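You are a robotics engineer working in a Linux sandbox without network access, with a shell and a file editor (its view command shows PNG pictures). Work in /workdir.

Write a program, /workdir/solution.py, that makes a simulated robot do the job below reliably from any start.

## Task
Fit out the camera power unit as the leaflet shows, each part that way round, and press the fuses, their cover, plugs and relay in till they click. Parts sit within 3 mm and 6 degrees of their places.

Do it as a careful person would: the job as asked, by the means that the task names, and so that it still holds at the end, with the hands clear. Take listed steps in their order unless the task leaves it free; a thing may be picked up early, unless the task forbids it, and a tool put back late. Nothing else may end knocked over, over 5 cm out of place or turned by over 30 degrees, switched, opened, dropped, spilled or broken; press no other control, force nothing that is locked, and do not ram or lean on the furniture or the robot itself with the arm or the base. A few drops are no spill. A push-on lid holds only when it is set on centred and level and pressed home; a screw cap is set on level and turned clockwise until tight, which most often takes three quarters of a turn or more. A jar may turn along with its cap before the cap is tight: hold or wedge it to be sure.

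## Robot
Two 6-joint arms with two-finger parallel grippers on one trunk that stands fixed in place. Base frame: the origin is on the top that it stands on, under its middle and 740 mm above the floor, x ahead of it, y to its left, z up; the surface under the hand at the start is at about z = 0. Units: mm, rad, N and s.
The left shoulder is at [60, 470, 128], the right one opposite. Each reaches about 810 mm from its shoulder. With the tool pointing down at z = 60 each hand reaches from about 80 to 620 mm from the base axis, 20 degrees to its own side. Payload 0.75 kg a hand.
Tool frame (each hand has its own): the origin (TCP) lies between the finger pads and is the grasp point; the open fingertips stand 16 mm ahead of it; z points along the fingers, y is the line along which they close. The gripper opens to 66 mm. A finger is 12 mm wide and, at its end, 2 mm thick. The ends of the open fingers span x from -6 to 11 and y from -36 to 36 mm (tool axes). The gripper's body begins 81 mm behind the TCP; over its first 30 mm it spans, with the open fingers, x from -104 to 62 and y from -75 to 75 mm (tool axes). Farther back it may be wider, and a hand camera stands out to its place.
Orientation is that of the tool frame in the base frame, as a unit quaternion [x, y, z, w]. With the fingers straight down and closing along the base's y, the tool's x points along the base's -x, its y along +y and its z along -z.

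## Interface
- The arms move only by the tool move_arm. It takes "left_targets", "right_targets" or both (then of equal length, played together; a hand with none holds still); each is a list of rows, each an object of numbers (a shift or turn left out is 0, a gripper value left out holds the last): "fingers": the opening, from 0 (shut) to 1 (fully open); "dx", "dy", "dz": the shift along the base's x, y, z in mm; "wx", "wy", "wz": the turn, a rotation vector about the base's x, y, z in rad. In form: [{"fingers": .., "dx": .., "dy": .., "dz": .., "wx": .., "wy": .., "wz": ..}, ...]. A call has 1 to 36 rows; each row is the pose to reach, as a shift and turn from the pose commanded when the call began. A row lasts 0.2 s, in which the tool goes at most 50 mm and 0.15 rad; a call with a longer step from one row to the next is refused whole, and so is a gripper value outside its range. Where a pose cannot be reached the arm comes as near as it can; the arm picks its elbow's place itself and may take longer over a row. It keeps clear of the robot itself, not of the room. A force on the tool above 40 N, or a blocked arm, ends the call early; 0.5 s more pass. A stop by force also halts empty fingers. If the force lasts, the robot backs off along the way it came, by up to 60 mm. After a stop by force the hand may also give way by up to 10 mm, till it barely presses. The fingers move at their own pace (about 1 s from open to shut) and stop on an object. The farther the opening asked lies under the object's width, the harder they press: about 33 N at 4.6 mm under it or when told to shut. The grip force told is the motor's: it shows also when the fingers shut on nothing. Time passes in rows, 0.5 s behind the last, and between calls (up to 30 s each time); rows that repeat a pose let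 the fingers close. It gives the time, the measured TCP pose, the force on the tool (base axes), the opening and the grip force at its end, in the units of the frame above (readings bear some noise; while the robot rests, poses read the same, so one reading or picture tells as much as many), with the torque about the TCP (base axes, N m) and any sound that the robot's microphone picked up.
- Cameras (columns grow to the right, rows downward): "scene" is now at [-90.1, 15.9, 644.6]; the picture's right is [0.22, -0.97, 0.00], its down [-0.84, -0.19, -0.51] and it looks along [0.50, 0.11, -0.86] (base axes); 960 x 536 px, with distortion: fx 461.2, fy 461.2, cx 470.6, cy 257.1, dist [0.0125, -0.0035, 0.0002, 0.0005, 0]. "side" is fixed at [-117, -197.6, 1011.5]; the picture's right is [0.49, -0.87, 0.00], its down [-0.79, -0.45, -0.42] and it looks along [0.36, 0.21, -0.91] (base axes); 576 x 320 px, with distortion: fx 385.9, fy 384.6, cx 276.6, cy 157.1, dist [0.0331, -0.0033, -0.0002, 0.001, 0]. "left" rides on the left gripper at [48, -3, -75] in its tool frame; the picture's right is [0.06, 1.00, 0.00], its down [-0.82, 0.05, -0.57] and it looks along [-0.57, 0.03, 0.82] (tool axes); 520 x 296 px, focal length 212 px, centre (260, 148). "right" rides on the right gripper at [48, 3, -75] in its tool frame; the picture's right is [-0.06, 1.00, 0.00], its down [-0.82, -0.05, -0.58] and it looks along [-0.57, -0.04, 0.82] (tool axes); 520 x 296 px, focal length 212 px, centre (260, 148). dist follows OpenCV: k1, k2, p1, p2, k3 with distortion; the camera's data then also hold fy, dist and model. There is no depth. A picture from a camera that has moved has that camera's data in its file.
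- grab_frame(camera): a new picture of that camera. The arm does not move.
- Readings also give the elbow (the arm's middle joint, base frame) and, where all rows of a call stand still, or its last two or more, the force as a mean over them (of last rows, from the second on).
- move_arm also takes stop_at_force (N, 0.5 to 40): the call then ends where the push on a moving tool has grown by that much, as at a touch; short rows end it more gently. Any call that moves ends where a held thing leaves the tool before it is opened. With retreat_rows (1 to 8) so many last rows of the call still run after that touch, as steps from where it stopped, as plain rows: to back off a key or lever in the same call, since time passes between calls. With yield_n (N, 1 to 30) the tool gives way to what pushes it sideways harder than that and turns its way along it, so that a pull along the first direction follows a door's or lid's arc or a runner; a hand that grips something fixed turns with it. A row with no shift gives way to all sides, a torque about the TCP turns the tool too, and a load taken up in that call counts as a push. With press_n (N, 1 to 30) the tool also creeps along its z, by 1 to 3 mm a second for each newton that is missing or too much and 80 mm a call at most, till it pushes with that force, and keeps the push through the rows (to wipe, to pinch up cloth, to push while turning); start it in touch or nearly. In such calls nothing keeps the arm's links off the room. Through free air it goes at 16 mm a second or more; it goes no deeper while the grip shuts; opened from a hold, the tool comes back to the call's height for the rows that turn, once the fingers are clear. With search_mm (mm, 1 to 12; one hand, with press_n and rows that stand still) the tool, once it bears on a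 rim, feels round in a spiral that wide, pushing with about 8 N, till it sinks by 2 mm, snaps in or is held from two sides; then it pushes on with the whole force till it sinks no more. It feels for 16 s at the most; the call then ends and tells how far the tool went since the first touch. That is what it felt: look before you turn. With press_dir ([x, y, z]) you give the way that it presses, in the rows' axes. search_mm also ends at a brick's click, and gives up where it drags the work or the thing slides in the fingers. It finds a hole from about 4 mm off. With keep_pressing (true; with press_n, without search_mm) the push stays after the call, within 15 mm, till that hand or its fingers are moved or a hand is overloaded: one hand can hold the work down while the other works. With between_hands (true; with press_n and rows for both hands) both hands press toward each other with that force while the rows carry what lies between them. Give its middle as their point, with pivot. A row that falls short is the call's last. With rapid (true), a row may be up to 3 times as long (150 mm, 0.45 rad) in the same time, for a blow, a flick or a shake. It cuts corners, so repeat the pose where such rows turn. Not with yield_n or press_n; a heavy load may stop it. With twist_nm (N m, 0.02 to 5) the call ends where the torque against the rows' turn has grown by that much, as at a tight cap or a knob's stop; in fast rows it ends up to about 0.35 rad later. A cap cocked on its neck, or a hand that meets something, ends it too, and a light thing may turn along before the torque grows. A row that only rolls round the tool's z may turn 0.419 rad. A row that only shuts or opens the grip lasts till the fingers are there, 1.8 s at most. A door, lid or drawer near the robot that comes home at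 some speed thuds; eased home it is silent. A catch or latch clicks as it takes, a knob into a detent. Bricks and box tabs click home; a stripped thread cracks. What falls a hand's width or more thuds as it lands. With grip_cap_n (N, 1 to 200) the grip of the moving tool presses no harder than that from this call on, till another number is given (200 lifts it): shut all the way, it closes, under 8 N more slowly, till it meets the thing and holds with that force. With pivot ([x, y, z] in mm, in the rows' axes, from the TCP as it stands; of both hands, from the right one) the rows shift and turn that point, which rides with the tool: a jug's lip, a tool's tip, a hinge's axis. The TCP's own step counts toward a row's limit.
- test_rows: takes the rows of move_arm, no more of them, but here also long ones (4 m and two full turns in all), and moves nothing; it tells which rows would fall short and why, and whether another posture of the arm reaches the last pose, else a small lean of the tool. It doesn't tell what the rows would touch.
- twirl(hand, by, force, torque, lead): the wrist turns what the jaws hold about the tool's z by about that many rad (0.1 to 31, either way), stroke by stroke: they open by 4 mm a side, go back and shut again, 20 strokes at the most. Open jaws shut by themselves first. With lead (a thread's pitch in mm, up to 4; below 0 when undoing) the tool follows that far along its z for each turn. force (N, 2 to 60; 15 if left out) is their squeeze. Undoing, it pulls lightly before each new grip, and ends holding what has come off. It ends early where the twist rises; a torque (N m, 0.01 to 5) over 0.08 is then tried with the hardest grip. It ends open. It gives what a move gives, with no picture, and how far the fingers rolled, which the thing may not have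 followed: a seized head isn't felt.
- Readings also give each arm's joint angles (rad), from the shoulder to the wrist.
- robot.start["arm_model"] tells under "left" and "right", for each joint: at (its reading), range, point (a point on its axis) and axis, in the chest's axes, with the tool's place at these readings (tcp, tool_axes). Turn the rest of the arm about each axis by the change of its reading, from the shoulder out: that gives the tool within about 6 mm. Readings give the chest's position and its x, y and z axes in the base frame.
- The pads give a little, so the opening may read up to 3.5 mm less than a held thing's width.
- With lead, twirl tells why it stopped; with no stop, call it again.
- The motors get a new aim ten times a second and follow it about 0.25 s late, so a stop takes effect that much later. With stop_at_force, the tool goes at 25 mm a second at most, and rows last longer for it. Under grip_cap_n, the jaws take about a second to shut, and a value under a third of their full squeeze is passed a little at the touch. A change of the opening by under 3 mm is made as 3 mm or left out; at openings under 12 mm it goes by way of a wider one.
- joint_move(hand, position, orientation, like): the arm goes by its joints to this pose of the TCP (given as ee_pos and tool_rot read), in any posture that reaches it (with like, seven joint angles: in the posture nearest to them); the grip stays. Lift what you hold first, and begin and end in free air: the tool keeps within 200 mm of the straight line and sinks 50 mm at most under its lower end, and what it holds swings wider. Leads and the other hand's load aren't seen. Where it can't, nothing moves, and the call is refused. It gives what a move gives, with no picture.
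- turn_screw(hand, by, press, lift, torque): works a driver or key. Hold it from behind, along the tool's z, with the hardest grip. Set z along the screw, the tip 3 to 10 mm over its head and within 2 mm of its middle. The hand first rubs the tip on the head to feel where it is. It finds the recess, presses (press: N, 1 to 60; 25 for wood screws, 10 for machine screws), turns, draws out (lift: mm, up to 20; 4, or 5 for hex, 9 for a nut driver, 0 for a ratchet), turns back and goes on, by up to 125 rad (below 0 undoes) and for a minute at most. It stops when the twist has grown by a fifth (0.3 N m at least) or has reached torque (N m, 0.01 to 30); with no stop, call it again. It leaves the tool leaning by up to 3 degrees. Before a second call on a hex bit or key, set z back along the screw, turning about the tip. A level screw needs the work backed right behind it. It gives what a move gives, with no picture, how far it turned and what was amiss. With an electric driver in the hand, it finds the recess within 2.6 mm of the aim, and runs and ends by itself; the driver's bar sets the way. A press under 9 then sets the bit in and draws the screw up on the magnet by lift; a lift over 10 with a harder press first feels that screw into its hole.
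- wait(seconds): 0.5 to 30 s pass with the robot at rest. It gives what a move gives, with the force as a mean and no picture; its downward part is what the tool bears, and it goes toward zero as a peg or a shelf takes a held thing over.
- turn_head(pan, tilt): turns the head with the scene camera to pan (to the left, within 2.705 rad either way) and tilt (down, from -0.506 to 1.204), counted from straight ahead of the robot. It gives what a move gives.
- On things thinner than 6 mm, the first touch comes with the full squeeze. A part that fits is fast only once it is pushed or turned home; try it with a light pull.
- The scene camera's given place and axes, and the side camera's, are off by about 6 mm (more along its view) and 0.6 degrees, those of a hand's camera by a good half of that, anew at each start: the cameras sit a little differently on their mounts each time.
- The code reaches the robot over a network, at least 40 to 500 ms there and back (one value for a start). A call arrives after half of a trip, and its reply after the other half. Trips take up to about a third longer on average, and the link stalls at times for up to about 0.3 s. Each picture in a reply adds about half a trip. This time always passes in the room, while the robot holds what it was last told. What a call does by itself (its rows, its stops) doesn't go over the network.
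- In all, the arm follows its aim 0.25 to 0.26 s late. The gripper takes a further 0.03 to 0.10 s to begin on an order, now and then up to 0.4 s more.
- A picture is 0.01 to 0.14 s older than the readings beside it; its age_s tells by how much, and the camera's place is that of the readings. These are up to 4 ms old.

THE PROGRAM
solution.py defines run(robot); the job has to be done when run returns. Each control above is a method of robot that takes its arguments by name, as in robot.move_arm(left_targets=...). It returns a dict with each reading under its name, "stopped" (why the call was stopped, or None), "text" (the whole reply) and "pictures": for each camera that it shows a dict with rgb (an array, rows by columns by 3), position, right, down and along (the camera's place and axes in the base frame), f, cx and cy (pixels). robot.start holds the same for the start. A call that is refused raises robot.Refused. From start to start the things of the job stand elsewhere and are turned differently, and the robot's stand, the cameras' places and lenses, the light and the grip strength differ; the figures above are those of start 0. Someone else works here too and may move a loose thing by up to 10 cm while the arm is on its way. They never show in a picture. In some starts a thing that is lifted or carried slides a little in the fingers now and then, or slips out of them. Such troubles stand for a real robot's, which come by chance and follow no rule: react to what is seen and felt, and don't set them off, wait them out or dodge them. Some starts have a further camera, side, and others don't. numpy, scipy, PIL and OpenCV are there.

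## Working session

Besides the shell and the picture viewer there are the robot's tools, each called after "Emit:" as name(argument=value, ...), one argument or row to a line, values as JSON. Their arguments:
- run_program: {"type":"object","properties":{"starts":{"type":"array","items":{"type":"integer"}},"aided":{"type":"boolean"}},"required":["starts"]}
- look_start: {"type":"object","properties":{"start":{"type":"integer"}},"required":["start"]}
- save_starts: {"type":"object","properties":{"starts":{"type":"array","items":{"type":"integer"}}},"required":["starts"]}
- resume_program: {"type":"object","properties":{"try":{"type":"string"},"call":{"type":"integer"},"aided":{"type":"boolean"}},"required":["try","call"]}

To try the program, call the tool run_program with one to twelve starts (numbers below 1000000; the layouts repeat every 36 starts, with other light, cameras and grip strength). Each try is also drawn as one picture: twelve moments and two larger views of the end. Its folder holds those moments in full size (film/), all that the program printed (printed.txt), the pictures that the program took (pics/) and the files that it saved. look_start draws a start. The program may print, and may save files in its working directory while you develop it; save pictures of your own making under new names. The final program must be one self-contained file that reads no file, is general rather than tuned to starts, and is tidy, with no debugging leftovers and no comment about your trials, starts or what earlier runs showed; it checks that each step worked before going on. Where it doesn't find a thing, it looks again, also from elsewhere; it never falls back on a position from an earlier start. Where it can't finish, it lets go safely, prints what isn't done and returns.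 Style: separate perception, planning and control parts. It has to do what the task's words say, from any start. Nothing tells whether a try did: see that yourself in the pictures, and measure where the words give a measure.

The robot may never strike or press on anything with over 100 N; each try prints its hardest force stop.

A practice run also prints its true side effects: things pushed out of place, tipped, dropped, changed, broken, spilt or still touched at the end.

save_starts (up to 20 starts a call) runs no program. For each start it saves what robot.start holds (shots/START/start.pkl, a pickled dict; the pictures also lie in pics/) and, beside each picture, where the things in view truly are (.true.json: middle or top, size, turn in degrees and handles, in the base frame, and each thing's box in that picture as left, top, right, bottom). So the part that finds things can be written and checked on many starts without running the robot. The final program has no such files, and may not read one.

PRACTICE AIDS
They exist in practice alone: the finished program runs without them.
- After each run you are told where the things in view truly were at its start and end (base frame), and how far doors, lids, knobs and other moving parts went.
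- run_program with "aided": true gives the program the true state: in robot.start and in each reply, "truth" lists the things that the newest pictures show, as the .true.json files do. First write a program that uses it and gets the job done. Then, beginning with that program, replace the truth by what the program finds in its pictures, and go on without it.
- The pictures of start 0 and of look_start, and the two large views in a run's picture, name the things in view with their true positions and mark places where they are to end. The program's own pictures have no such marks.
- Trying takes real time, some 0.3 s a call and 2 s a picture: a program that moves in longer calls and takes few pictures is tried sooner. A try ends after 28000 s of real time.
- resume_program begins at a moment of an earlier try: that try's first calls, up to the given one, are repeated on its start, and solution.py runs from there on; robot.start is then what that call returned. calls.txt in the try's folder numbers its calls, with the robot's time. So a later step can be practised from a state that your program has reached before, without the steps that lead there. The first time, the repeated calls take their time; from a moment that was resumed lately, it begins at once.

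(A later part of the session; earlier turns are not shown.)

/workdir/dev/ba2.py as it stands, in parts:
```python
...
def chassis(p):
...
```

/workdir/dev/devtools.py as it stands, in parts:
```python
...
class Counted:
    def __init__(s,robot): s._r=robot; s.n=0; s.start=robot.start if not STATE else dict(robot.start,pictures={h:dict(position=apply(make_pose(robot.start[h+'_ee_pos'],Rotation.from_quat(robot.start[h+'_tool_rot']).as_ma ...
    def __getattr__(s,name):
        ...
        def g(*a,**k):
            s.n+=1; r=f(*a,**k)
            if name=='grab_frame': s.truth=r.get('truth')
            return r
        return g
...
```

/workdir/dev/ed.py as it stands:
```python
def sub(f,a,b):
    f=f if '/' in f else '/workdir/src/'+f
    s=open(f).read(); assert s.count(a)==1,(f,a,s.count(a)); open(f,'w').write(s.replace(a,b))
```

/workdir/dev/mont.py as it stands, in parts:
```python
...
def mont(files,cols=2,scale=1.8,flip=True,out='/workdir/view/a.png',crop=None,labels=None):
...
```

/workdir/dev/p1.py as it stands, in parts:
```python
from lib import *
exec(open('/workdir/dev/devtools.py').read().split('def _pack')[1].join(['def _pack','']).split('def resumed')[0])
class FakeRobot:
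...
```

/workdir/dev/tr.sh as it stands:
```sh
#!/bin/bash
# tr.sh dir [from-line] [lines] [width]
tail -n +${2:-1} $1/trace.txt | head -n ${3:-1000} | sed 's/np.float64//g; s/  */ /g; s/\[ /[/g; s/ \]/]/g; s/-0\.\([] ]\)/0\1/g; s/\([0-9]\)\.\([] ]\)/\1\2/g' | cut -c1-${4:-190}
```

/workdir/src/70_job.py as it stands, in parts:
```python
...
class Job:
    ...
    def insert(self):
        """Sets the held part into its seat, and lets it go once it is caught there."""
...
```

Emit:
run_program(
  starts=[1,2,3,4,7,11,13,14],
  aided=true,
)

```text
start 1: the program crashed; ended at 1799 s after 856 calls; force stops 0; side effects: none; picture: runs/028_start1/film.png
truly, at the start (base frame, mm): supply module middle [250.0, 389.0, 17.0], turned 155.0 degrees; backup battery middle [125.0, 2.0, 26.0], turned 4.0 degrees; purple fuse middle [481.0, -242.0, 3.0], turned 131.0 degrees; pink fuse middle [249.0, -210.0, 6.0], turned -84.0 degrees; orange fuse middle [361.0, -206.0, 6.0], turned 1.0 degrees; red fuse middle [424.0, -159.0, 3.0], turned -32.0 degrees; output plug middle [182.0, -187.0, 6.0], turned -123.0 degrees; output plug middle [99.0, -121.0, 6.0], turned -77.0 degrees; output plug middle [163.0, -130.0, 6.0], turned -87.0 degrees; output plug middle [524.0, -204.0, 6.0], turned 21.0 degrees; blue relay middle [503.0, 165.0, 14.0], turned 145.0 degrees; fuse cover middle [419.0, 331.0, 14.0], turned -70.0 degrees; power unit chassis middle [313.0, 100.0, 11.0], turned -90.0 degrees; fuse stand middle [302.0, -126.0, 8.0], turned -91.0 degrees; sealing ring middle [380.0, -376.0, 18.0], turned -90.0 degrees; sensor board middle [296.0, -376.0, 23.0], turned -90.0 degrees
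truly, at the end (base frame, mm): supply module middle [369.0, 160.0, 23.0], turned -90.0 degrees; backup battery middle [369.0, 40.0, 32.0], turned -90.0 degrees; purple fuse middle [297.0, 191.0, 22.0], turned -91.0 degrees; pink fuse middle [297.0, 157.0, 23.0], turned 91.0 degrees; orange fuse middle [297.0, 123.0, 22.0], turned -90.0 degrees; red fuse middle [297.0, 89.0, 22.0], turned 90.0 degrees; output plug middle [247.0, 157.0, 24.0], turned 87.0 degrees; output plug middle [247.0, 89.0, 24.0], turned 89.0 degrees; output plug middle [247.0, 191.0, 24.0], turned 90.0 degrees; output plug middle [247.0, 123.0, 24.0], turned 90.0 degrees; blue relay middle [283.0, 24.0, 31.0], turned 180.0 degrees; fuse cover middle [297.0, 140.0, 24.0], turned -90.0 degrees; power board middle [296.0, -464.0, 21.0], turned -90.0 degrees; diode ring middle [380.0, -464.0, 19.0], turned -90.0 degrees; sensor board middle [296.0, -376.0, 23.0], turned -90.0 degrees; ribbed parts board middle [338.0, -420.0, 8.0], turned -90.0 degrees
All parts are fitted.
Traceback (most recent call last):
  File "solution.py", line 2138, in run
    judge(robot)  #dev
    ~~~~~^^^^^^^
  File "solution.py", line 2196, in judge
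    ch=[t for t in T if t['name']=='power unit chassis'][0]; C=shift(*ch['centre'][:2])@turn(2,ch['yaw']*DEG+np.pi/2); bad=[]
       ~~~~~~~~~~~~~~~~~~~~~~~~~~~~~~~~~~~~~~~~~~~~~~~~~^^^
IndexError: list index out of range

start 2: the program crashed; ended at 2679 s after 1140 calls; force stops 0; side effects: none; picture: runs/028_start2/film.png
truly, at the start (base frame, mm): supply module middle [238.0, 414.0, 17.0], turned 153.0 degrees; backup battery middle [360.0, 402.0, 26.0], turned -67.0 degrees; purple fuse middle [340.0, -56.0, 6.0], turned 20.0 degrees; pink fuse middle [316.0, -184.0, 3.0], turned 64.0 degrees; orange fuse middle [374.0, 32.0, 3.0], turned -1.0 degrees; red fuse middle [139.0, 158.0, 3.0], turned 98.0 degrees; output plug middle [83.0, -70.0, 6.0], turned 88.0 degrees; output plug middle [70.0, 78.0, 6.0], turned 108.0 degrees; output plug middle [116.0, 258.0, 6.0], turned 17.0 degrees; output plug middle [75.0, 143.0, 6.0], turned -1.0 degrees; blue relay middle [378.0, -122.0, 14.0], turned 174.0 degrees; fuse cover middle [515.0, 535.0, 14.0], turned 142.0 degrees; diode ring middle [380.0, -364.0, 19.0], turned -90.0 degrees; power board middle [296.0, -364.0, 21.0], turned -90.0 degrees; ribbed parts board middle [338.0, -320.0, 8.0], turned -90.0 degrees; tail cap middle [403.0, -655.0, 39.0], turned -78.0 degrees
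truly, at the end (base frame, mm): supply module middle [370.0, 260.0, 23.0], turned -90.0 degrees; backup battery middle [369.0, 141.0, 32.0], turned -90.0 degrees; purple fuse middle [297.0, 291.0, 22.0], turned -91.0 degrees; pink fuse middle [297.0, 257.0, 22.0], turned 90.0 degrees; orange fuse middle [297.0, 223.0, 22.0], turned 90.0 degrees; red fuse middle [297.0, 189.0, 22.0], turned 90.0 degrees; output plug middle [247.0, 257.0, 24.0], turned 89.0 degrees; output plug middle [247.0, 189.0, 24.0], turned 91.0 degrees; output plug middle [247.0, 291.0, 24.0], turned 90.0 degrees; output plug middle [247.0, 223.0, 24.0], turned 90.0 degrees; blue relay middle [283.0, 124.0, 31.0], turned 180.0 degrees; fuse cover middle [297.0, 240.0, 24.0], turned 90.0 degrees; power board middle [296.0, -364.0, 21.0], turned -90.0 degrees; diode ring middle [380.0, -364.0, 19.0], turned -90.0 degrees; ribbed parts board middle [338.0, -320.0, 8.0], turned -90.0 degrees; sensor board middle [296.0, -276.0, 23.0], turned -90.0 degrees
All parts are fitted.
Traceback (most recent call last):
  File "solution.py", line 2138, in run
    judge(robot)  #dev
    ~~~~~^^^^^^^
  File "solution.py", line 2196, in judge
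    ch=[t for t in T if t['name']=='power unit chassis'][0]; C=shift(*ch['centre'][:2])@turn(2,ch['yaw']*DEG+np.pi/2); bad=[]
       ~~~~~~~~~~~~~~~~~~~~~~~~~~~~~~~~~~~~~~~~~~~~~~~~~^^^
IndexError: list index out of range

start 3: the program crashed; ended at 1779 s after 830 calls; force stops 0; side effects: none; picture: runs/028_start3/film.png
truly, at the start (base frame, mm): supply module middle [82.0, 257.0, 17.0], turned 82.0 degrees; backup battery middle [358.0, 322.0, 26.0], turned -169.0 degrees; purple fuse middle [172.0, -57.0, 3.0], turned 153.0 degrees; pink fuse middle [455.0, -65.0, 3.0], turned 19.0 degrees; orange fuse middle [381.0, -78.0, 3.0], turned 49.0 degrees; red fuse middle [183.0, -131.0, 3.0], turned 74.0 degrees; output plug middle [146.0, -182.0, 6.0], turned 43.0 degrees; output plug middle [473.0, -109.0, 6.0], turned -3.0 degrees; output plug middle [524.0, -217.0, 6.0], turned -114.0 degrees; output plug middle [485.0, 172.0, 6.0], turned 3.0 degrees; blue relay middle [382.0, -135.0, 14.0], turned 104.0 degrees; fuse cover middle [335.0, 417.0, 14.0], turned -11.0 degrees; fuse stand middle [278.0, -145.0, 8.0], turned -90.0 degrees; leaflet middle [617.0, 177.0, 133.0], turned -91.0 degrees; power unit chassis middle [313.0, 100.0, 11.0], turned -90.0 degrees; sealing ring middle [380.0, -376.0, 18.0], turned -90.0 degrees
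truly, at the end (base frame, mm): supply module middle [369.0, 159.0, 23.0], turned -90.0 degrees; backup battery middle [370.0, 40.0, 32.0], turned -90.0 degrees; purple fuse middle [297.0, 191.0, 22.0], turned 90.0 degrees; pink fuse middle [297.0, 157.0, 22.0], turned 90.0 degrees; orange fuse middle [297.0, 123.0, 22.0], turned 91.0 degrees; red fuse middle [297.0, 89.0, 22.0], turned -90.0 degrees; output plug middle [247.0, 123.0, 24.0], turned 89.0 degrees; output plug middle [247.0, 191.0, 24.0], turned 90.0 degrees; output plug middle [247.0, 89.0, 24.0], turned 90.0 degrees; output plug middle [247.0, 157.0, 24.0], turned 90.0 degrees; blue relay middle [283.0, 24.0, 31.0], turned 179.0 degrees; fuse cover middle [297.0, 140.0, 24.0], turned 90.0 degrees; power board middle [296.0, -464.0, 21.0], turned -90.0 degrees; sensor board middle [296.0, -376.0, 23.0], turned -90.0 degrees; diode ring middle [380.0, -464.0, 19.0], turned -90.0 degrees; ribbed parts board middle [338.0, -420.0, 8.0], turned -90.0 degrees
All parts are fitted.
Traceback (most recent call last):
  File "solution.py", line 2138, in run
    judge(robot)  #dev
    ~~~~~^^^^^^^
  File "solution.py", line 2196, in judge
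    ch=[t for t in T if t['name']=='power unit chassis'][0]; C=shift(*ch['centre'][:2])@turn(2,ch['yaw']*DEG+np.pi/2); bad=[]
       ~~~~~~~~~~~~~~~~~~~~~~~~~~~~~~~~~~~~~~~~~~~~~~~~~^^^
IndexError: list index out of range

start 4: the program crashed; ended at 1762 s after 784 calls; force stops 0; side effects: none; picture: runs/028_start4/film.png
truly, at the start (base frame, mm): supply module middle [267.0, 350.0, 17.0], turned 27.0 degrees; backup battery middle [55.0, 124.0, 26.0], turned 117.0 degrees; purple fuse middle [339.0, -102.0, 3.0], turned -79.0 degrees; pink fuse middle [427.0, 155.0, 3.0], turned -83.0 degrees; orange fuse middle [397.0, 76.0, 3.0], turned 127.0 degrees; red fuse middle [134.0, -180.0, 3.0], turned 135.0 degrees; output plug middle [443.0, 36.0, 6.0], turned -140.0 degrees; output plug middle [352.0, -204.0, 6.0], turned 83.0 degrees; output plug middle [88.0, 34.0, 6.0], turned -93.0 degrees; output plug middle [143.0, -244.0, 6.0], turned 93.0 degrees; blue relay middle [459.0, -114.0, 14.0], turned -27.0 degrees; fuse cover middle [408.0, 355.0, 14.0], turned -133.0 degrees; fuse stand middle [228.0, -95.0, 8.0], turned -90.0 degrees; power unit chassis middle [263.0, 150.0, 11.0], turned -90.0 degrees; leaflet middle [577.0, 146.0, 133.0], turned -90.0 degrees; sealing ring middle [330.0, -326.0, 18.0], turned -90.0 degrees
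truly, at the end (base frame, mm): supply module middle [318.0, 210.0, 23.0], turned -90.0 degrees; backup battery middle [319.0, 90.0, 32.0], turned -90.0 degrees; purple fuse middle [247.0, 241.0, 22.0], turned -91.0 degrees; pink fuse middle [247.0, 207.0, 22.0], turned 90.0 degrees; orange fuse middle [247.0, 173.0, 22.0], turned -90.0 degrees; red fuse middle [247.0, 139.0, 22.0], turned -90.0 degrees; output plug middle [197.0, 207.0, 24.0], turned 90.0 degrees; output plug middle [197.0, 173.0, 24.0], turned 90.0 degrees; output plug middle [197.0, 139.0, 24.0], turned 90.0 degrees; output plug middle [197.0, 241.0, 24.0], turned 90.0 degrees; blue relay middle [233.0, 74.0, 31.0], turned 180.0 degrees; fuse cover middle [247.0, 190.0, 24.0], turned -90.0 degrees; diode ring middle [330.0, -414.0, 19.0], turned -90.0 degrees; power board middle [246.0, -414.0, 21.0], turned -90.0 degrees; ribbed parts board middle [288.0, -370.0, 8.0], turned -90.0 degrees; sealing ring middle [330.0, -326.0, 18.0], turned -90.0 degrees
All parts are fitted.
Traceback (most recent call last):
  File "solution.py", line 2138, in run
    judge(robot)  #dev
    ~~~~~^^^^^^^
  File "solution.py", line 2196, in judge
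    ch=[t for t in T if t['name']=='power unit chassis'][0]; C=shift(*ch['centre'][:2])@turn(2,ch['yaw']*DEG+np.pi/2); bad=[]
       ~~~~~~~~~~~~~~~~~~~~~~~~~~~~~~~~~~~~~~~~~~~~~~~~~^^^
IndexError: list index out of range

start 7: the program crashed; ended at 1585 s after 639 calls; force stops 9, the hardest at 40 N; side effects: none; picture: runs/028_start7/film.png
truly, at the start (base frame, mm): supply module middle [120.0, 273.0, 17.0], turned -107.0 degrees; backup battery middle [418.0, 314.0, 26.0], turned 23.0 degrees; purple fuse middle [318.0, -47.0, 3.0], turned -178.0 degrees; pink fuse middle [367.0, -101.0, 3.0], turned 95.0 degrees; orange fuse middle [191.0, -191.0, 3.0], turned 163.0 degrees; red fuse middle [192.0, -317.0, 3.0], turned -138.0 degrees; output plug middle [419.0, -73.0, 6.0], turned 25.0 degrees; output plug middle [371.0, -62.0, 6.0], turned -26.0 degrees; output plug middle [127.0, -70.0, 6.0], turned 47.0 degrees; output plug middle [265.0, -96.0, 12.0], turned 70.0 degrees; blue relay middle [132.0, -234.0, 14.0], turned -174.0 degrees; fuse cover middle [311.0, 426.0, 14.0], turned -41.0 degrees; power unit chassis middle [313.0, 100.0, 11.0], turned -90.0 degrees; fuse stand middle [258.0, -150.0, 8.0], turned -88.0 degrees; sensor board middle [296.0, -376.0, 23.0], turned -90.0 degrees; sealing ring middle [380.0, -376.0, 18.0], turned -90.0 degrees
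truly, at the end (base frame, mm): supply module middle [369.0, 160.0, 23.0], turned -90.0 degrees; backup battery middle [370.0, 41.0, 32.0], turned -90.0 degrees; purple fuse middle [297.0, 191.0, 22.0], turned -91.0 degrees; pink fuse middle [297.0, 157.0, 22.0], turned 90.0 degrees; orange fuse middle [297.0, 123.0, 23.0], turned 91.0 degrees; red fuse middle [297.0, 89.0, 22.0], turned -90.0 degrees; output plug middle [247.0, 191.0, 24.0], turned 90.0 degrees; output plug middle [371.0, -62.0, 6.0], turned -26.0 degrees; output plug middle [127.0, -70.0, 6.0], turned 47.0 degrees; output plug middle [265.0, -96.0, 12.0], turned 70.0 degrees; blue relay middle [132.0, -234.0, 14.0], turned -174.0 degrees; fuse cover middle [297.0, 140.0, 24.0], turned 90.0 degrees; power board middle [296.0, -464.0, 21.0], turned -90.0 degrees; diode ring middle [380.0, -464.0, 19.0], turned -90.0 degrees; sensor board middle [296.0, -376.0, 23.0], turned -90.0 degrees; ribbed parts board middle [338.0, -420.0, 8.0], turned -90.0 degrees
Not done: plug, plug, plug, relay
Traceback (most recent call last):
  File "solution.py", line 2138, in run
    judge(robot)  #dev
    ~~~~~^^^^^^^
  File "solution.py", line 2196, in judge
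    ch=[t for t in T if t['name']=='power unit chassis'][0]; C=shift(*ch['centre'][:2])@turn(2,ch['yaw']*DEG+np.pi/2); bad=[]
       ~~~~~~~~~~~~~~~~~~~~~~~~~~~~~~~~~~~~~~~~~~~~~~~~~^^^
IndexError: list index out of range

start 11: the program crashed; ended at 513 s after 186 calls; force stops 4, the hardest at 44 N; side effects: none; picture: runs/028_start11/film.png
truly, at the start (base frame, mm): supply module middle [233.0, 350.0, 17.0], turned -120.0 degrees; backup battery middle [134.0, 157.0, 26.0], turned -129.0 degrees; purple fuse middle [87.0, 21.0, 3.0], turned 41.0 degrees; pink fuse middle [472.0, -4.0, 3.0], turned 114.0 degrees; orange fuse middle [277.0, -186.0, 9.0], turned -155.0 degrees; red fuse middle [399.0, -217.0, 3.0], turned -33.0 degrees; output plug middle [168.0, 7.0, 6.0], turned -111.0 degrees; output plug middle [74.0, -129.0, 6.0], turned 19.0 degrees; output plug middle [175.0, -96.0, 6.0], turned -123.0 degrees; output plug middle [444.0, -59.0, 6.0], turned 20.0 degrees; blue relay middle [278.0, -282.0, 14.0], turned -146.0 degrees; fuse cover middle [540.0, 360.0, 14.0], turned 163.0 degrees; fuse stand middle [278.0, -145.0, 8.0], turned -90.0 degrees; power unit chassis middle [313.0, 100.0, 11.0], turned -90.0 degrees; leaflet middle [613.0, 93.0, 133.0], turned -92.0 degrees; sealing ring middle [380.0, -376.0, 18.0], turned -90.0 degrees
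truly, at the end (base frame, mm): supply module middle [369.0, 160.0, 23.0], turned -90.0 degrees; backup battery middle [144.0, 104.0, 22.0], turned -105.0 degrees; purple fuse middle [87.0, 21.0, 3.0], turned 41.0 degrees; pink fuse middle [472.0, -4.0, 3.0], turned 114.0 degrees; orange fuse middle [277.0, -186.0, 9.0], turned -155.0 degrees; red fuse middle [399.0, -217.0, 3.0], turned -33.0 degrees; output plug middle [168.0, 7.0, 6.0], turned -111.0 degrees; output plug middle [74.0, -129.0, 6.0], turned 19.0 degrees; output plug middle [175.0, -96.0, 6.0], turned -123.0 degrees; output plug middle [444.0, -59.0, 6.0], turned 20.0 degrees; blue relay middle [278.0, -282.0, 14.0], turned -146.0 degrees; fuse cover middle [540.0, 360.0, 14.0], turned 163.0 degrees; power board middle [296.0, -464.0, 21.0], turned -90.0 degrees; diode ring middle [380.0, -464.0, 19.0], turned -90.0 degrees; sensor board middle [296.0, -376.0, 23.0], turned -90.0 degrees; ribbed parts board middle [338.0, -420.0, 8.0], turned -90.0 degrees
Not done: battery, purple fuse, pink fuse, orange fuse, red fuse, fuse cover, plug, plug, plug, plug, relay
Traceback (most recent call last):
  File "solution.py", line 2138, in run
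    judge(robot)  #dev
    ~~~~~^^^^^^^
  File "solution.py", line 2196, in judge
    ch=[t for t in T if t['name']=='power unit chassis'][0]; C=shift(*ch['centre'][:2])@turn(2,ch['yaw']*DEG+np.pi/2); bad=[]
       ~~~~~~~~~~~~~~~~~~~~~~~~~~~~~~~~~~~~~~~~~~~~~~~~~^^^
IndexError: list index out of range

start 13: the program crashed; ended at 1036 s after 312 calls; force stops 0; side effects: none; picture: runs/028_start13/film.png
truly, at the start (base frame, mm): supply module middle [45.0, 310.0, 17.0], turned -86.0 degrees; backup battery middle [272.0, 303.0, 26.0], turned -18.0 degrees; purple fuse middle [160.0, -237.0, 3.0], turned 150.0 degrees; pink fuse middle [210.0, -183.0, 3.0], turned 90.0 degrees; orange fuse middle [138.0, -32.0, 3.0], turned -165.0 degrees; red fuse middle [220.0, -134.0, 3.0], turned 26.0 degrees; output plug middle [158.0, 13.0, 6.0], turned -115.0 degrees; output plug middle [443.0, 9.0, 6.0], turned 27.0 degrees; output plug middle [80.0, -72.0, 6.0], turned 43.0 degrees; output plug middle [381.0, -59.0, 9.0], turned 69.0 degrees; blue relay middle [374.0, 278.0, 14.0], turned -84.0 degrees; fuse cover middle [412.0, 380.0, 14.0], turned -157.0 degrees; fuse stand middle [315.0, -131.0, 8.0], turned -92.0 degrees; power unit chassis middle [313.0, 100.0, 11.0], turned -90.0 degrees; sensor board middle [296.0, -376.0, 23.0], turned -90.0 degrees; sealing ring middle [380.0, -376.0, 18.0], turned -90.0 degrees
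truly, at the end (base frame, mm): supply module middle [45.0, 310.0, 17.0], turned -86.0 degrees; backup battery middle [272.0, 303.0, 26.0], turned -18.0 degrees; purple fuse middle [160.0, -237.0, 3.0], turned 150.0 degrees; pink fuse middle [210.0, -183.0, 3.0], turned 90.0 degrees; orange fuse middle [138.0, -32.0, 3.0], turned -165.0 degrees; red fuse middle [220.0, -134.0, 3.0], turned 26.0 degrees; output plug middle [158.0, 13.0, 6.0], turned -115.0 degrees; output plug middle [443.0, 9.0, 6.0], turned 27.0 degrees; output plug middle [80.0, -72.0, 6.0], turned 43.0 degrees; output plug middle [381.0, -59.0, 9.0], turned 69.0 degrees; blue relay middle [374.0, 278.0, 14.0], turned -84.0 degrees; fuse cover middle [412.0, 380.0, 14.0], turned -157.0 degrees; power board middle [296.0, -464.0, 21.0], turned -90.0 degrees; diode ring middle [380.0, -464.0, 19.0], turned -90.0 degrees; sensor board middle [296.0, -376.0, 23.0], turned -90.0 degrees; ribbed parts board middle [338.0, -420.0, 8.0], turned -90.0 degrees
Not done: supply, battery, purple fuse, pink fuse, orange fuse, red fuse, fuse cover, plug, plug, plug, plug, relay
Traceback (most recent call last):
  File "solution.py", line 2138, in run
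    judge(robot)  #dev
    ~~~~~^^^^^^^
  File "solution.py", line 2196, in judge
    ch=[t for t in T if t['name']=='power unit chassis'][0]; C=shift(*ch['centre'][:2])@turn(2,ch['yaw']*DEG+np.pi/2); bad=[]
       ~~~~~~~~~~~~~~~~~~~~~~~~~~~~~~~~~~~~~~~~~~~~~~~~~^^^
IndexError: list index out of range

start 14: the program crashed; ended at 1793 s after 807 calls; force stops 0; side effects: none; picture: runs/028_start14/film.png
truly, at the start (base frame, mm): supply module middle [118.0, 262.0, 17.0], turned -43.0 degrees; backup battery middle [463.0, 204.0, 26.0], turned -103.0 degrees; purple fuse middle [248.0, -287.0, 3.0], turned 157.0 degrees; pink fuse middle [486.0, -132.0, 3.0], turned 83.0 degrees; orange fuse middle [358.0, -64.0, 7.0], turned -4.0 degrees; red fuse middle [494.0, 126.0, 3.0], turned -173.0 degrees; output plug middle [507.0, 74.0, 6.0], turned 171.0 degrees; output plug middle [120.0, -279.0, 6.0], turned -147.0 degrees; output plug middle [162.0, -66.0, 6.0], turned -32.0 degrees; output plug middle [454.0, 84.0, 6.0], turned -78.0 degrees; blue relay middle [127.0, -3.0, 14.0], turned 23.0 degrees; fuse cover middle [354.0, 364.0, 14.0], turned 152.0 degrees; fuse stand middle [294.0, -139.0, 8.0], turned -95.0 degrees; power unit chassis middle [313.0, 100.0, 11.0], turned -90.0 degrees; leaflet middle [637.0, 100.0, 133.0], turned -90.0 degrees; sealing ring middle [380.0, -376.0, 18.0], turned -90.0 degrees
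truly, at the end (base frame, mm): supply module middle [369.0, 160.0, 23.0], turned -90.0 degrees; backup battery middle [369.0, 40.0, 32.0], turned -90.0 degrees; purple fuse middle [297.0, 191.0, 22.0], turned -90.0 degrees; pink fuse middle [297.0, 157.0, 22.0], turned -91.0 degrees; orange fuse middle [297.0, 123.0, 22.0], turned -90.0 degrees; red fuse middle [297.0, 89.0, 22.0], turned 90.0 degrees; output plug middle [247.0, 191.0, 24.0], turned 90.0 degrees; output plug middle [247.0, 123.0, 24.0], turned 91.0 degrees; output plug middle [247.0, 157.0, 24.0], turned 90.0 degrees; output plug middle [247.0, 89.0, 24.0], turned 90.0 degrees; blue relay middle [283.0, 24.0, 31.0], turned 180.0 degrees; fuse cover middle [297.0, 140.0, 24.0], turned 90.0 degrees; power board middle [296.0, -464.0, 21.0], turned -90.0 degrees; diode ring middle [380.0, -464.0, 19.0], turned -90.0 degrees; sensor board middle [296.0, -376.0, 23.0], turned -90.0 degrees; ribbed parts board middle [338.0, -420.0, 8.0], turned -90.0 degrees
All parts are fitted.
Traceback (most recent call last):
  File "solution.py", line 2138, in run
    judge(robot)  #dev
    ~~~~~^^^^^^^
  File "solution.py", line 2196, in judge
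    ch=[t for t in T if t['name']=='power unit chassis'][0]; C=shift(*ch['centre'][:2])@turn(2,ch['yaw']*DEG+np.pi/2); bad=[]
       ~~~~~~~~~~~~~~~~~~~~~~~~~~~~~~~~~~~~~~~~~~~~~~~~~^^^
IndexError: list index out of range
```

```bash
cd /workdir; python3 - <<'E'
import sys; sys.path.insert(0,'dev')
from ed import sub
sub('dev/devtools.py',"if name=='grab_frame': s.truth=r.get('truth')","if name=='grab_frame':\n                s.truth=r.get('truth'); s.chassis=[t for t in s.truth or [] if t['name']=='power unit chassis'] or s.chassis")
sub('dev/devtools.py',"s.truth=None; _R[0]=s","s.truth=None; s.chassis=[]; _R[0]=s")
sub('dev/devtools.py',"    ch=[t for t in T if t['name']=='power unit chassis'][0]; C","    if not robot.chassis: return\n    ch=robot.chassis[0]; C")
E
for s in 1 2 3 4 7 11 13 14; do echo == $s; dev/tr.sh runs/028_start$s 1 3000 150 | grep 'TROUBLE\|SLID\|LOOSE\|REFUSED\|stopped in.*force\|heard.*\(thud\|pop\)' | head -24; done
```

```text
== 1
 517 349 74 held 17.8 SLID [1.2 -0.1 4.9 0 8.4 0.1] ev 0.6
 574 406 83 TROUBLE it did not sit right
 725 520 113 held 14.5 SLID [0.5 0 -4.1 0 -4.3 0] ev 0.58
 725 520 114 TROUBLE it has moved in the fingers
 734 524 114 held 14.5 LOOSE [0.7 0 0.9 -0.1 1.2 -0.2] ev 0.46
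== 2
 455 271 59 held 17.8 SLID [-3.5 -0.3 1.6 -0.1 1.7 0] ev 0.42
 455 271 60 TROUBLE it has moved in the fingers
 466 276 60 held 17.8 LOOSE [0.2 0.4 0.1 0.1 -0.1 -0.1] ev 0.3
 638 401 86 held 17.9 LOOSE [-0.5 -0.1 -0.3 0.1 0.6 -0.1] ev 0.23
 638 401 87 TROUBLE it has moved in the fingers
 653 407 87 held 17.8 SLID [5.7 0.3 4.8 0.1 5.8 -0.3] ev 0.34
 727 449 96 held 17.8 SLID [3.2 0.3 -2.1 0.1 5 0] ev 0.59
 727 449 97 TROUBLE it has moved in the fingers
 745 454 97 held 17.8 LOOSE [-0.3 -0.5 0.4 0 0.4 0.1] ev 0.62
 822 507 109 held 17.8 SLID [-5.5 -0.5 6.1 -0.1 1.1 -0.1] ev 0.37
 822 507 110 TROUBLE it has moved in the fingers
 834 512 110 held 17.8 SLID [4.6 -0.1 3 0 -5.4 0] ev 0.27
 932 583 125 held 17.8 SLID [-2.2 -0.2 2.7 -0.1 4.6 0] ev 0.45
 932 583 126 TROUBLE it has moved in the fingers
 944 588 126 held 17.8 LOOSE [0.2 -0.1 0 -0.2 -0.4 0] ev 0.43
1005 633 135 held 17.8 SLID [3.7 0.3 -1.6 0.1 6.4 0] ev 0.58
1436 930 206 held 14.4 SLID [1.1 0 -3.7 0 -3.6 -0.1] ev 0.57
1436 930 207 TROUBLE it has moved in the fingers
1446 935 207 held 14.4 LOOSE [0.6 0.1 0.6 -0.1 0.5 0.1] ev 0.42
1707 1117 245 TROUBLE the chassis is not where it was
== 3
== 4
 285 154 34 held 17.8 SLID [1.2 0.3 -3.6 0 -4.4 -0.1] ev 0.57
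 286 154 35 TROUBLE it has moved in the fingers
 295 159 35 held 17.8 LOOSE [0.1 0.1 0.1 0 0.2 -0.2] ev 0.42
 617 399 89 TROUBLE it is no longer there
== 7
 494 316 68 held 17.9 SLID [3.7 -0.1 4.6 0 14.6 0] ev 0.54
 494 316 69 TROUBLE it has moved in the fingers
 510 322 69 held 17.9 LOOSE [0.5 0.2 0.3 0.1 2.2 -0.1] ev 0.75
 877 581 131 TEXT stopped in row 5 (left hand): the force on the tool passed its limit at 40 N (the readings are from after the stop)
 877 581 131 TROUBLE the arm was stopped on its way
 878 584 131 TEXT stopped in row 5 (left hand): the force on the tool passed its limit at 40 N (the readings are from after the stop)
 878 584 131 TROUBLE the arm was stopped on its way
 880 586 131 TEXT stopped in row 4 (left hand): the force on the tool passed its limit at 40 N (the readings are from after the stop)
 880 586 131 TROUBLE the arm was stopped on its way
 881 589 131 TEXT stopped in row 5 (left hand): the force on the tool passed its limit at 40 N (the readings are from after the stop)
 881 589 131 TROUBLE the arm was stopped on its way
 898 600 133 TEXT stopped in row 4 (left hand): the force on the tool passed its limit at 40 N (the readings are from after the stop)
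 898 600 133 TROUBLE the arm was stopped on its way
 920 612 137 TEXT stopped in row 6 (left hand): the force on the tool passed its limit at 40 N (the readings are from after the stop)
 920 612 137 TROUBLE the arm was stopped on its way
 945 626 141 TEXT stopped in row 4 (left hand): the force on the tool passed its limit at 40 N (the readings are from after the stop)
 945 626 141 TROUBLE the arm was stopped on its way
 946 629 141 TEXT stopped in row 5 (left hand): the force on the tool passed its limit at 40 N (the readings are from after the stop)
 946 629 141 TROUBLE the arm was stopped on its way
 948 632 141 TEXT stopped in row 5 (left hand): the force on the tool passed its limit at 40 N (the readings are from after the stop)
 948 632 141 TROUBLE the arm was stopped on its way
== 11
 156 78 16 TROUBLE the arm was stopped on its way
 198 98 22 TEXT stopped in row 6 (left hand): the force on the tool passed its limit at 40 N (the readings are from after the stop)
 198 98 22 TROUBLE the hand met something on its way down
 239 116 28 TEXT stopped in row 8 (left hand): the force on the tool passed its limit at 44 N (the readings are from after the stop)
 239 116 28 TROUBLE the hand met something on its way down
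 279 134 34 TEXT stopped in row 6 (left hand): the force on the tool passed its limit at 42 N (the readings are from after the stop)
 279 134 34 TROUBLE the hand met something on its way down
 314 148 39 TROUBLE it is not where it seemed to be
 349 164 45 TEXT stopped in row 6 (left hand): the force on the tool passed its limit at 40 N (the readings are from after the stop)
 349 164 45 TROUBLE the hand met something on its way down
 379 178 50 TROUBLE it is not where it seemed to be
 403 183 52 TROUBLE the arm has no free way
== 13
 87 33 5 TROUBLE it is not where it seemed to be
 239 104 26 TROUBLE it is not where it seemed to be
 323 139 41 TROUBLE there is no way to take it
 406 175 56 TROUBLE there is no way to take it
 480 207 69 TROUBLE there is no way to take it
 564 245 84 TROUBLE there is no way to take it
 686 298 107 TROUBLE it is nowhere to be seen
 718 309 112 TROUBLE it is not where it seemed to be
== 14
```

```bash
cd /workdir; n=$(grep -n "stopped in" runs/028_start7/trace.txt | head -1 | cut -d: -f1); dev/tr.sh runs/028_start7 $((n-8)) 22 170; echo; dev/tr.sh runs/028_start11 24 36 200 | grep -v "  chassis 0"; echo; dev/tr.sh runs/028_start13 1 26 220
```

```text
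 828 545 123 held 14.4 [-0.3 0.2 -0.2 0.1 -0.9 0] ev 0.55
 828 545 124 chassis 0.92 118 [-0.2 0.3 -0.2 -0.1 0.2 -0.1]
 828 545 124 off seat [1.6 -1.5 21.4 0 0.5 -0.1] [-0.2 -3.7 6.4] TRUE [1 -1 20.9] y90 t0
 830 547 124 held 14.4 [-0.1 0.2 0 0.1 -0.5 0] ev 0.59
 830 547 125 chassis 0.88 118 [-0.3 -0.2 -0.3 0.1 0.3 0]
 830 547 125 off seat [1.4 0.4 13.2 0 -0.8 -0.2] [1.6 -3.3 7.4] TRUE [1 1 12.9] y90 t1
 832 550 125 lined up 8.5 [-0.1 0.3 8.5 0.1 -0.2 0]
 836 553 125 lowered 0.5 [-0.1 -0.9 6.2 -0.7 -0.7 0.2] [-10 1 21.5]
 839 554 125 TEXT the left tool went since the first touch: [-0.4, 0.6, -6.3] | heard: snap | stopped in row 2 (left hand): it sank and bears again, or is held from two s
 839 554 125 felt in [235.7 190.9 38.8] [-2.4 -4.5 3.3]
 840 555 125 settled [235.7 191 38.8] [1.8 4 -4.8]
 840 556 125 held 14.4 [-0.3 0.2 -0.2 0 -0.8 0.1] ev 0.66
 840 556 126 chassis 0.95 121 [0.5 0 -0.2 0.1 0 0]
 840 556 126 off seat [0 0 0.2 -0.7 -0.5 -0.7] [1.8 4 -4.8] TRUE [0 0 -0.1] y89 t0
 846 561 126 chassis 0.95 164 [0.2 0.1 0.7 0 -0.6 0]
 846 561 126 inspect plug [-0.9 0.2 0.7 0.3 1.2 0.3] ev [59 59 58 48] TRUE [0 0 -0.1] y90 t0
 852 567 127 push 6 [0.4 1.2 3.6 0.2 -0.1 -0.1] [4.3 -2.9 13.3] [0 0]
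 853 568 127 push 11 [0.4 1.2 3.6 0.2 -0.2 -0.1] [1.6 -0.6 20.2] [-0.3 -0.8]
 856 571 127 chassis 0.93 164 [0.3 -0.2 0.1 0 -0.1 0]
 856 571 127 inspect plug [-0.9 0.3 0.6 1 1.6 -0.6] ev [57 58 58 43] TRUE [0 0 -0.1] y90 t0
 856 571 128 CHECKPOINT 571 fit plug
 863 575 129 chassis from the head 0.89 132 [-0.4 -0.1 0 0 0 0.2]

 121 56 9 held 51.7 [0 0.1 0 -0.2 0.1 0] ev 0.61
 121 56 10 chassis 0.77 51 [-0.5 -0.3 -0.3 -0.3 0.2 -0.2]
 121 56 10 off seat [0.5 -0.1 0.5 -0.2 0 0.2] [-1.5 -0.2 3.6] TRUE [-0.1 -0.1 0.2] y-90 t0
 127 61 10 chassis 0.8 64 [0.1 0.1 0.5 0 0.3 -0.2]
 129 61 10 inspect supply [0.1 -0.5 0 0 0.7 0.3] ev [71 71 71 0] TRUE [-0.1 -0.1 0.2] y-90 t0
 129 61 11 CHECKPOINT 61 fit battery
 132 64 12 chassis from the head 0.91 267 [-0.3 -0.4 0 0 0 0.1]
 138 64 12 spotted batt 86 (131 158) fuse 81 (538 356) plug 94 (438 -61) rela 93 (271 -282) plug 90 (163 7) plug 90 (168 -96) red 86 (392 -218) plug 85 (68 -128) pink 77 (468 -12) purp 74 (83 20) oran
 147 69 12 located battery left score 0.64 lead 0.24 tint 0.62 0.62 87 [130.4 156.7 25.9] [0 0 1] was [131.3 158.4 26.1]
 147 69 14 pick battery left cost 0.0 gap 57.1 depth 22.0 width 43.1 [0 0 -1] 
 149 71 14 above 0.62 [0.1 0 0 0.2 -0.2 0] ev 0.72
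 151 74 15 down -0.7 [-0.1 0.6 -0.6 -0.1 0 0] [0.9 -0.5 5.7]
 152 75 15 shut 42.7 [0.1 0.9 -1.8 0.2 0.1 0]
 154 77 15 held 42.7 [-0.9 0 -0.8 0 0.1 -0.1] ev 0.68
 156 78 16 TEXT stopped in row 14 (left hand): the held thing left the tool
 156 78 16 TROUBLE the arm was stopped on its way
 164 85 17 chassis from the head 0.93 273 [0 0 0 0 0 0]
 170 85 17 spotted fuse 81 (536 356) batt 72 (135 107) plug 94 (438 -61) rela 93 (271 -282) plug 91 (163 7) plug 90 (168 -96) red 87 (392 -218) plug 86 (68 -128) pink 76 (468 -12) purp 74 (83 20) oran
 170 85 17 CHECKPOINT 85 fit battery
 173 87 18 chassis from the head 0.92 271 [0 0 0 0 0 0]
 177 87 18 spotted fuse 81 (537 356) batt 73 (135 107) plug 94 (438 -61) rela 93 (271 -282) plug 91 (163 7) plug 89 (168 -96) red 88 (392 -218) plug 86 (68 -128) pink 78 (468 -12) purp 74 (83 20) oran
 186 91 18 located battery left score 0.3 lead 0.06 tint 0.57 0.42 62 [143.5 107.9 17.8] [0 0 1] was [135.8 108 26.1]
 192 94 18 located battery left score 0.32 lead 0.04 tint 0.61 0.46 104 [143.7 107.9 17.8] [0 0 1] was [135.8 108 26.1]
 192 94 21 neighbour 0.95 618 [0.7 -0.1 -0.9 0.2 -0.2 0.1]
 192 94 21 pick battery left cost 0.0 gap 57.1 depth 22.0 width 43.1 [0 0 -1] 
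 196 96 21 above 0.51 [0.3 0.6 -0.2 0 -0.3 0.2] ev 0.41
 198 98 22 TEXT stopped in row 6 (left hand): the force on the tool passed its limit at 40 N (the readings are from after the stop)
 198 98 22 TROUBLE the hand met something on its way down
 202 103 23 chassis from the head 0.91 269 [-0.1 0.2 0 0 0 0]
 208 103 23 spotted fuse 81 (538 356) batt 71 (135 106) plug 94 (438 -61) rela 93 (271 -282) plug 90 (163 7) plug 89 (168 -96) red 86 (392 -218) plug 86 (68 -128) pink 76 (468 -12) purp 74 (83 20) ora
 208 103 23 CHECKPOINT 103 fit battery
 211 105 24 chassis from the head 0.91 267 [0 0 0 0 0 0]
 220 105 24 spotted fuse 81 (539 357) batt 72 (135 106) plug 94 (438 -61) rela 93 (271 -282) plug 90 (163 7) plug 89 (168 -96) red 88 (392 -218) plug 86 (68 -128) pink 77 (465 -7) purp 74 (83 20) oran
 227 109 24 located battery left score 0.3 lead 0.03 tint 0.58 0.45 66 [143.7 106.4 17.9] [0 0 1] was [135.8 106.1 26.1]
 234 112 24 located battery left score 0.32 lead 0.04 tint 0.6 0.47 106 [143.7 106.4 17.7] [0 0 1] was [135.8 106.1 26.1]
 234 112 27 neighbour 0.96 600 [-0.1 -0.1 -0.1 0.1 0 0]

 0 0 0 CHECKPOINT 0 fit supply
 18 6 1 spotted batt 86 (260 299) fuse 85 (403 376) supp 32 (337 -68) rela 93 (362 273) plug 93 (430 4) red 92 (208 -136) purp 91 (147 -240) plug 90 (146 10) plug 84 (68 -74) oran 80 (126 -35) pink 76 (197 -185)
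 58 27 1 calibration 42 [1.2 0.7 0.5 0.8 1.1 0.6 0.9 1.3 1.2 0.8]
 58 27 1 calibrated left [4.7 -0.3 0 0 0 0]
 59 27 2 chassis from the head 0.94 320 [0 0 0 0 0 0]
 75 27 2 spotted fuse 85 (408 376) batt 85 (266 298) supp 34 (341 -71) rela 93 (368 272) plug 92 (434 3) red 91 (210 -137) purp 91 (150 -239) plug 89 (149 10) plug 83 (71 -74) oran 79 (129 -34) pink 77 (200 -185)
 84 31 2 located supply left score 0.11 lead 0.04 tint 0.38 0.1 23 [366.6 -107.9 -2.9] [0 0 1] was [341.6 -71.1 16.8]
 87 33 2 located supply left score 0.06 lead 0.05 tint 0.38 0.12 42 [366.9 -104.5 -8.6] [0 0 1] was [341.6 -71.1 16.8]
 87 33 5 TROUBLE it is not where it seemed to be
 92 36 6 chassis from the head 0.94 321 [0 0 0 0 0 0]
 97 36 6 spotted fuse 85 (408 376) batt 85 (266 298) rela 93 (368 272) plug 92 (435 3) red 92 (210 -137) purp 91 (149 -240) plug 90 (149 10) plug 83 (71 -74) oran 83 (129 -35) plug 83 (374 -64) pink 81 (200 -186)
 97 36 6 CHECKPOINT 36 fit supply
 101 38 7 chassis from the head 0.93 318 [0 0 0 0 0 0]
 106 38 7 spotted batt 85 (266 298) fuse 85 (408 376) rela 93 (368 272) plug 92 (434 3) red 92 (210 -137) purp 91 (149 -240) plug 90 (149 10) plug 84 (71 -74) oran 83 (129 -35) plug 83 (374 -64) pink 81 (200 -186)
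 112 40 8 spotted
 142 62 8 calibration 42 [1.1 1.4 10.2 1.1 1.5 0.9]
 144 62 8 calibration 9 [1.3 1.1 1.8 0.6 1.1 3 0.7 0.9 1 2.4]
 144 62 8 calibrated right [9 13.4 0 0 0 0]
 149 64 9 spotted
 158 67 10 spotted
 166 70 11 spotted
 169 72 12 spotted
 172 74 13 spotted
 175 76 14 spotted
 179 78 15 spotted
 191 81 16 spotted
```

```bash
cd /workdir; n=$(grep -n "stopped in.*force" runs/028_start7/trace.txt | head -1 | cut -d: -f1); dev/tr.sh runs/028_start7 $((n-5)) 9 170;  dev/tr.sh runs/028_start13 27 30 150 | grep -v 'spotted$\|from the head' | head -16; ls runs/028_start7/keep | sed -n 140,150p; ls runs/028_start7/pics | tail -22 | tr '\n' ' '; ls runs/028_start7/film; python3 - <<'E'
import sys; sys.path.insert(0,'dev')
from mont import mont
import glob
a=sorted(glob.glob('runs/028_start13/pics/*scene.png'))[1]; b=sorted(glob.glob('runs/028_start7/pics/*scene.png'))[-2]
mont([a,b],1,1.0,False)
E
```

```text
 856 571 128 CHECKPOINT 571 fit plug
 863 575 129 chassis from the head 0.89 132 [-0.4 -0.1 0 0 0 0.2]
 865 575 129 spotted rela 93 (132 -233) plug 92 (372 -63) plug 91 (128 -70) plug 67 (269 -97)
 875 580 129 located plug left score 0.68 lead 0.24 tint 0.95 0.83 55 [372 -62.7 6.1] [-1 0 0] was [372.8 -63.2 6]
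 875 580 131 neighbour 0.88 88 [0.1 0.3 1 0.2 0.2 -0.1]
 877 581 131 TEXT stopped in row 5 (left hand): the force on the tool passed its limit at 40 N (the readings are from after the stop)
 877 581 131 TROUBLE the arm was stopped on its way
 878 584 131 TEXT stopped in row 5 (left hand): the force on the tool passed its limit at 40 N (the readings are from after the stop)
 878 584 131 TROUBLE the arm was stopped on its way
 225 97 23 spotted supp 51 (339 -165)
 232 101 23 located supply right score 0.06 lead 0.04 tint 0.37 0.09 16 [362.2 -178.7 39.1] [0 0 1] was [339.2 -165.6 16.8]
 239 104 23 located supply right score 0.01 lead 0.0 tint 0.38 0.06 18 [351.6 -174.8 -5.9] [0 0 1] was [339.2 -165.6 16.8]
 239 104 26 TROUBLE it is not where it seemed to be
 249 107 27 spotted batt 85 (266 298) fuse 85 (408 376) rela 93 (368 272) plug 92 (435 3) red 92 (210 -137) purp 91 (149 -240) plug 90 (149 10) plug 8
 249 107 27 CHECKPOINT 107 fit supply
 260 109 28 spotted batt 85 (266 298) fuse 85 (408 376) rela 93 (368 272) plug 93 (435 3) red 92 (210 -137) purp 91 (149 -240) plug 90 (149 10) plug 8
 315 134 39 spotted supp 50 (44 306)
 323 139 39 located supply left score 0.35 lead 0.14 tint 0.6 0.78 142 [40.8 308.4 18.1] [0 0 1] was [44.8 306.9 16.7]
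 323 139 41 TROUBLE there is no way to take it
 334 142 42 spotted batt 85 (266 298) fuse 85 (408 376) rela 93 (368 272) plug 92 (435 3) red 92 (210 -137) purp 91 (149 -240) plug 90 (149 10) plug 8
140_look_plug.pkl
141_look_plug.pkl
142_survey.pkl
end.pkl
state_0.pkl
state_162.pkl
state_190.pkl
state_233.pkl
state_262.pkl
state_304.pkl
state_330.pkl
651_left.json 651_left.png 656_scene.json 656_scene.png 658_scene.json 658_scene.png 660_left.json 660_left.png 663_left.json 663_left.png 670_scene.json 670_scene.png 672_scene.json 672_scene.png 674_left.json 674_left.png 677_left.json 677_left.png 689_scene.json 689_scene.png 691_scene.json 691_scene.png 00_0s.png
01_53s.png
02_128s.png
03_269s.png
04_429s.png
05_655s.png
06_861s.png
07_968s.png
08_1155s.png
09_1467s.png
10_1532s.png
11_1585s.png
```

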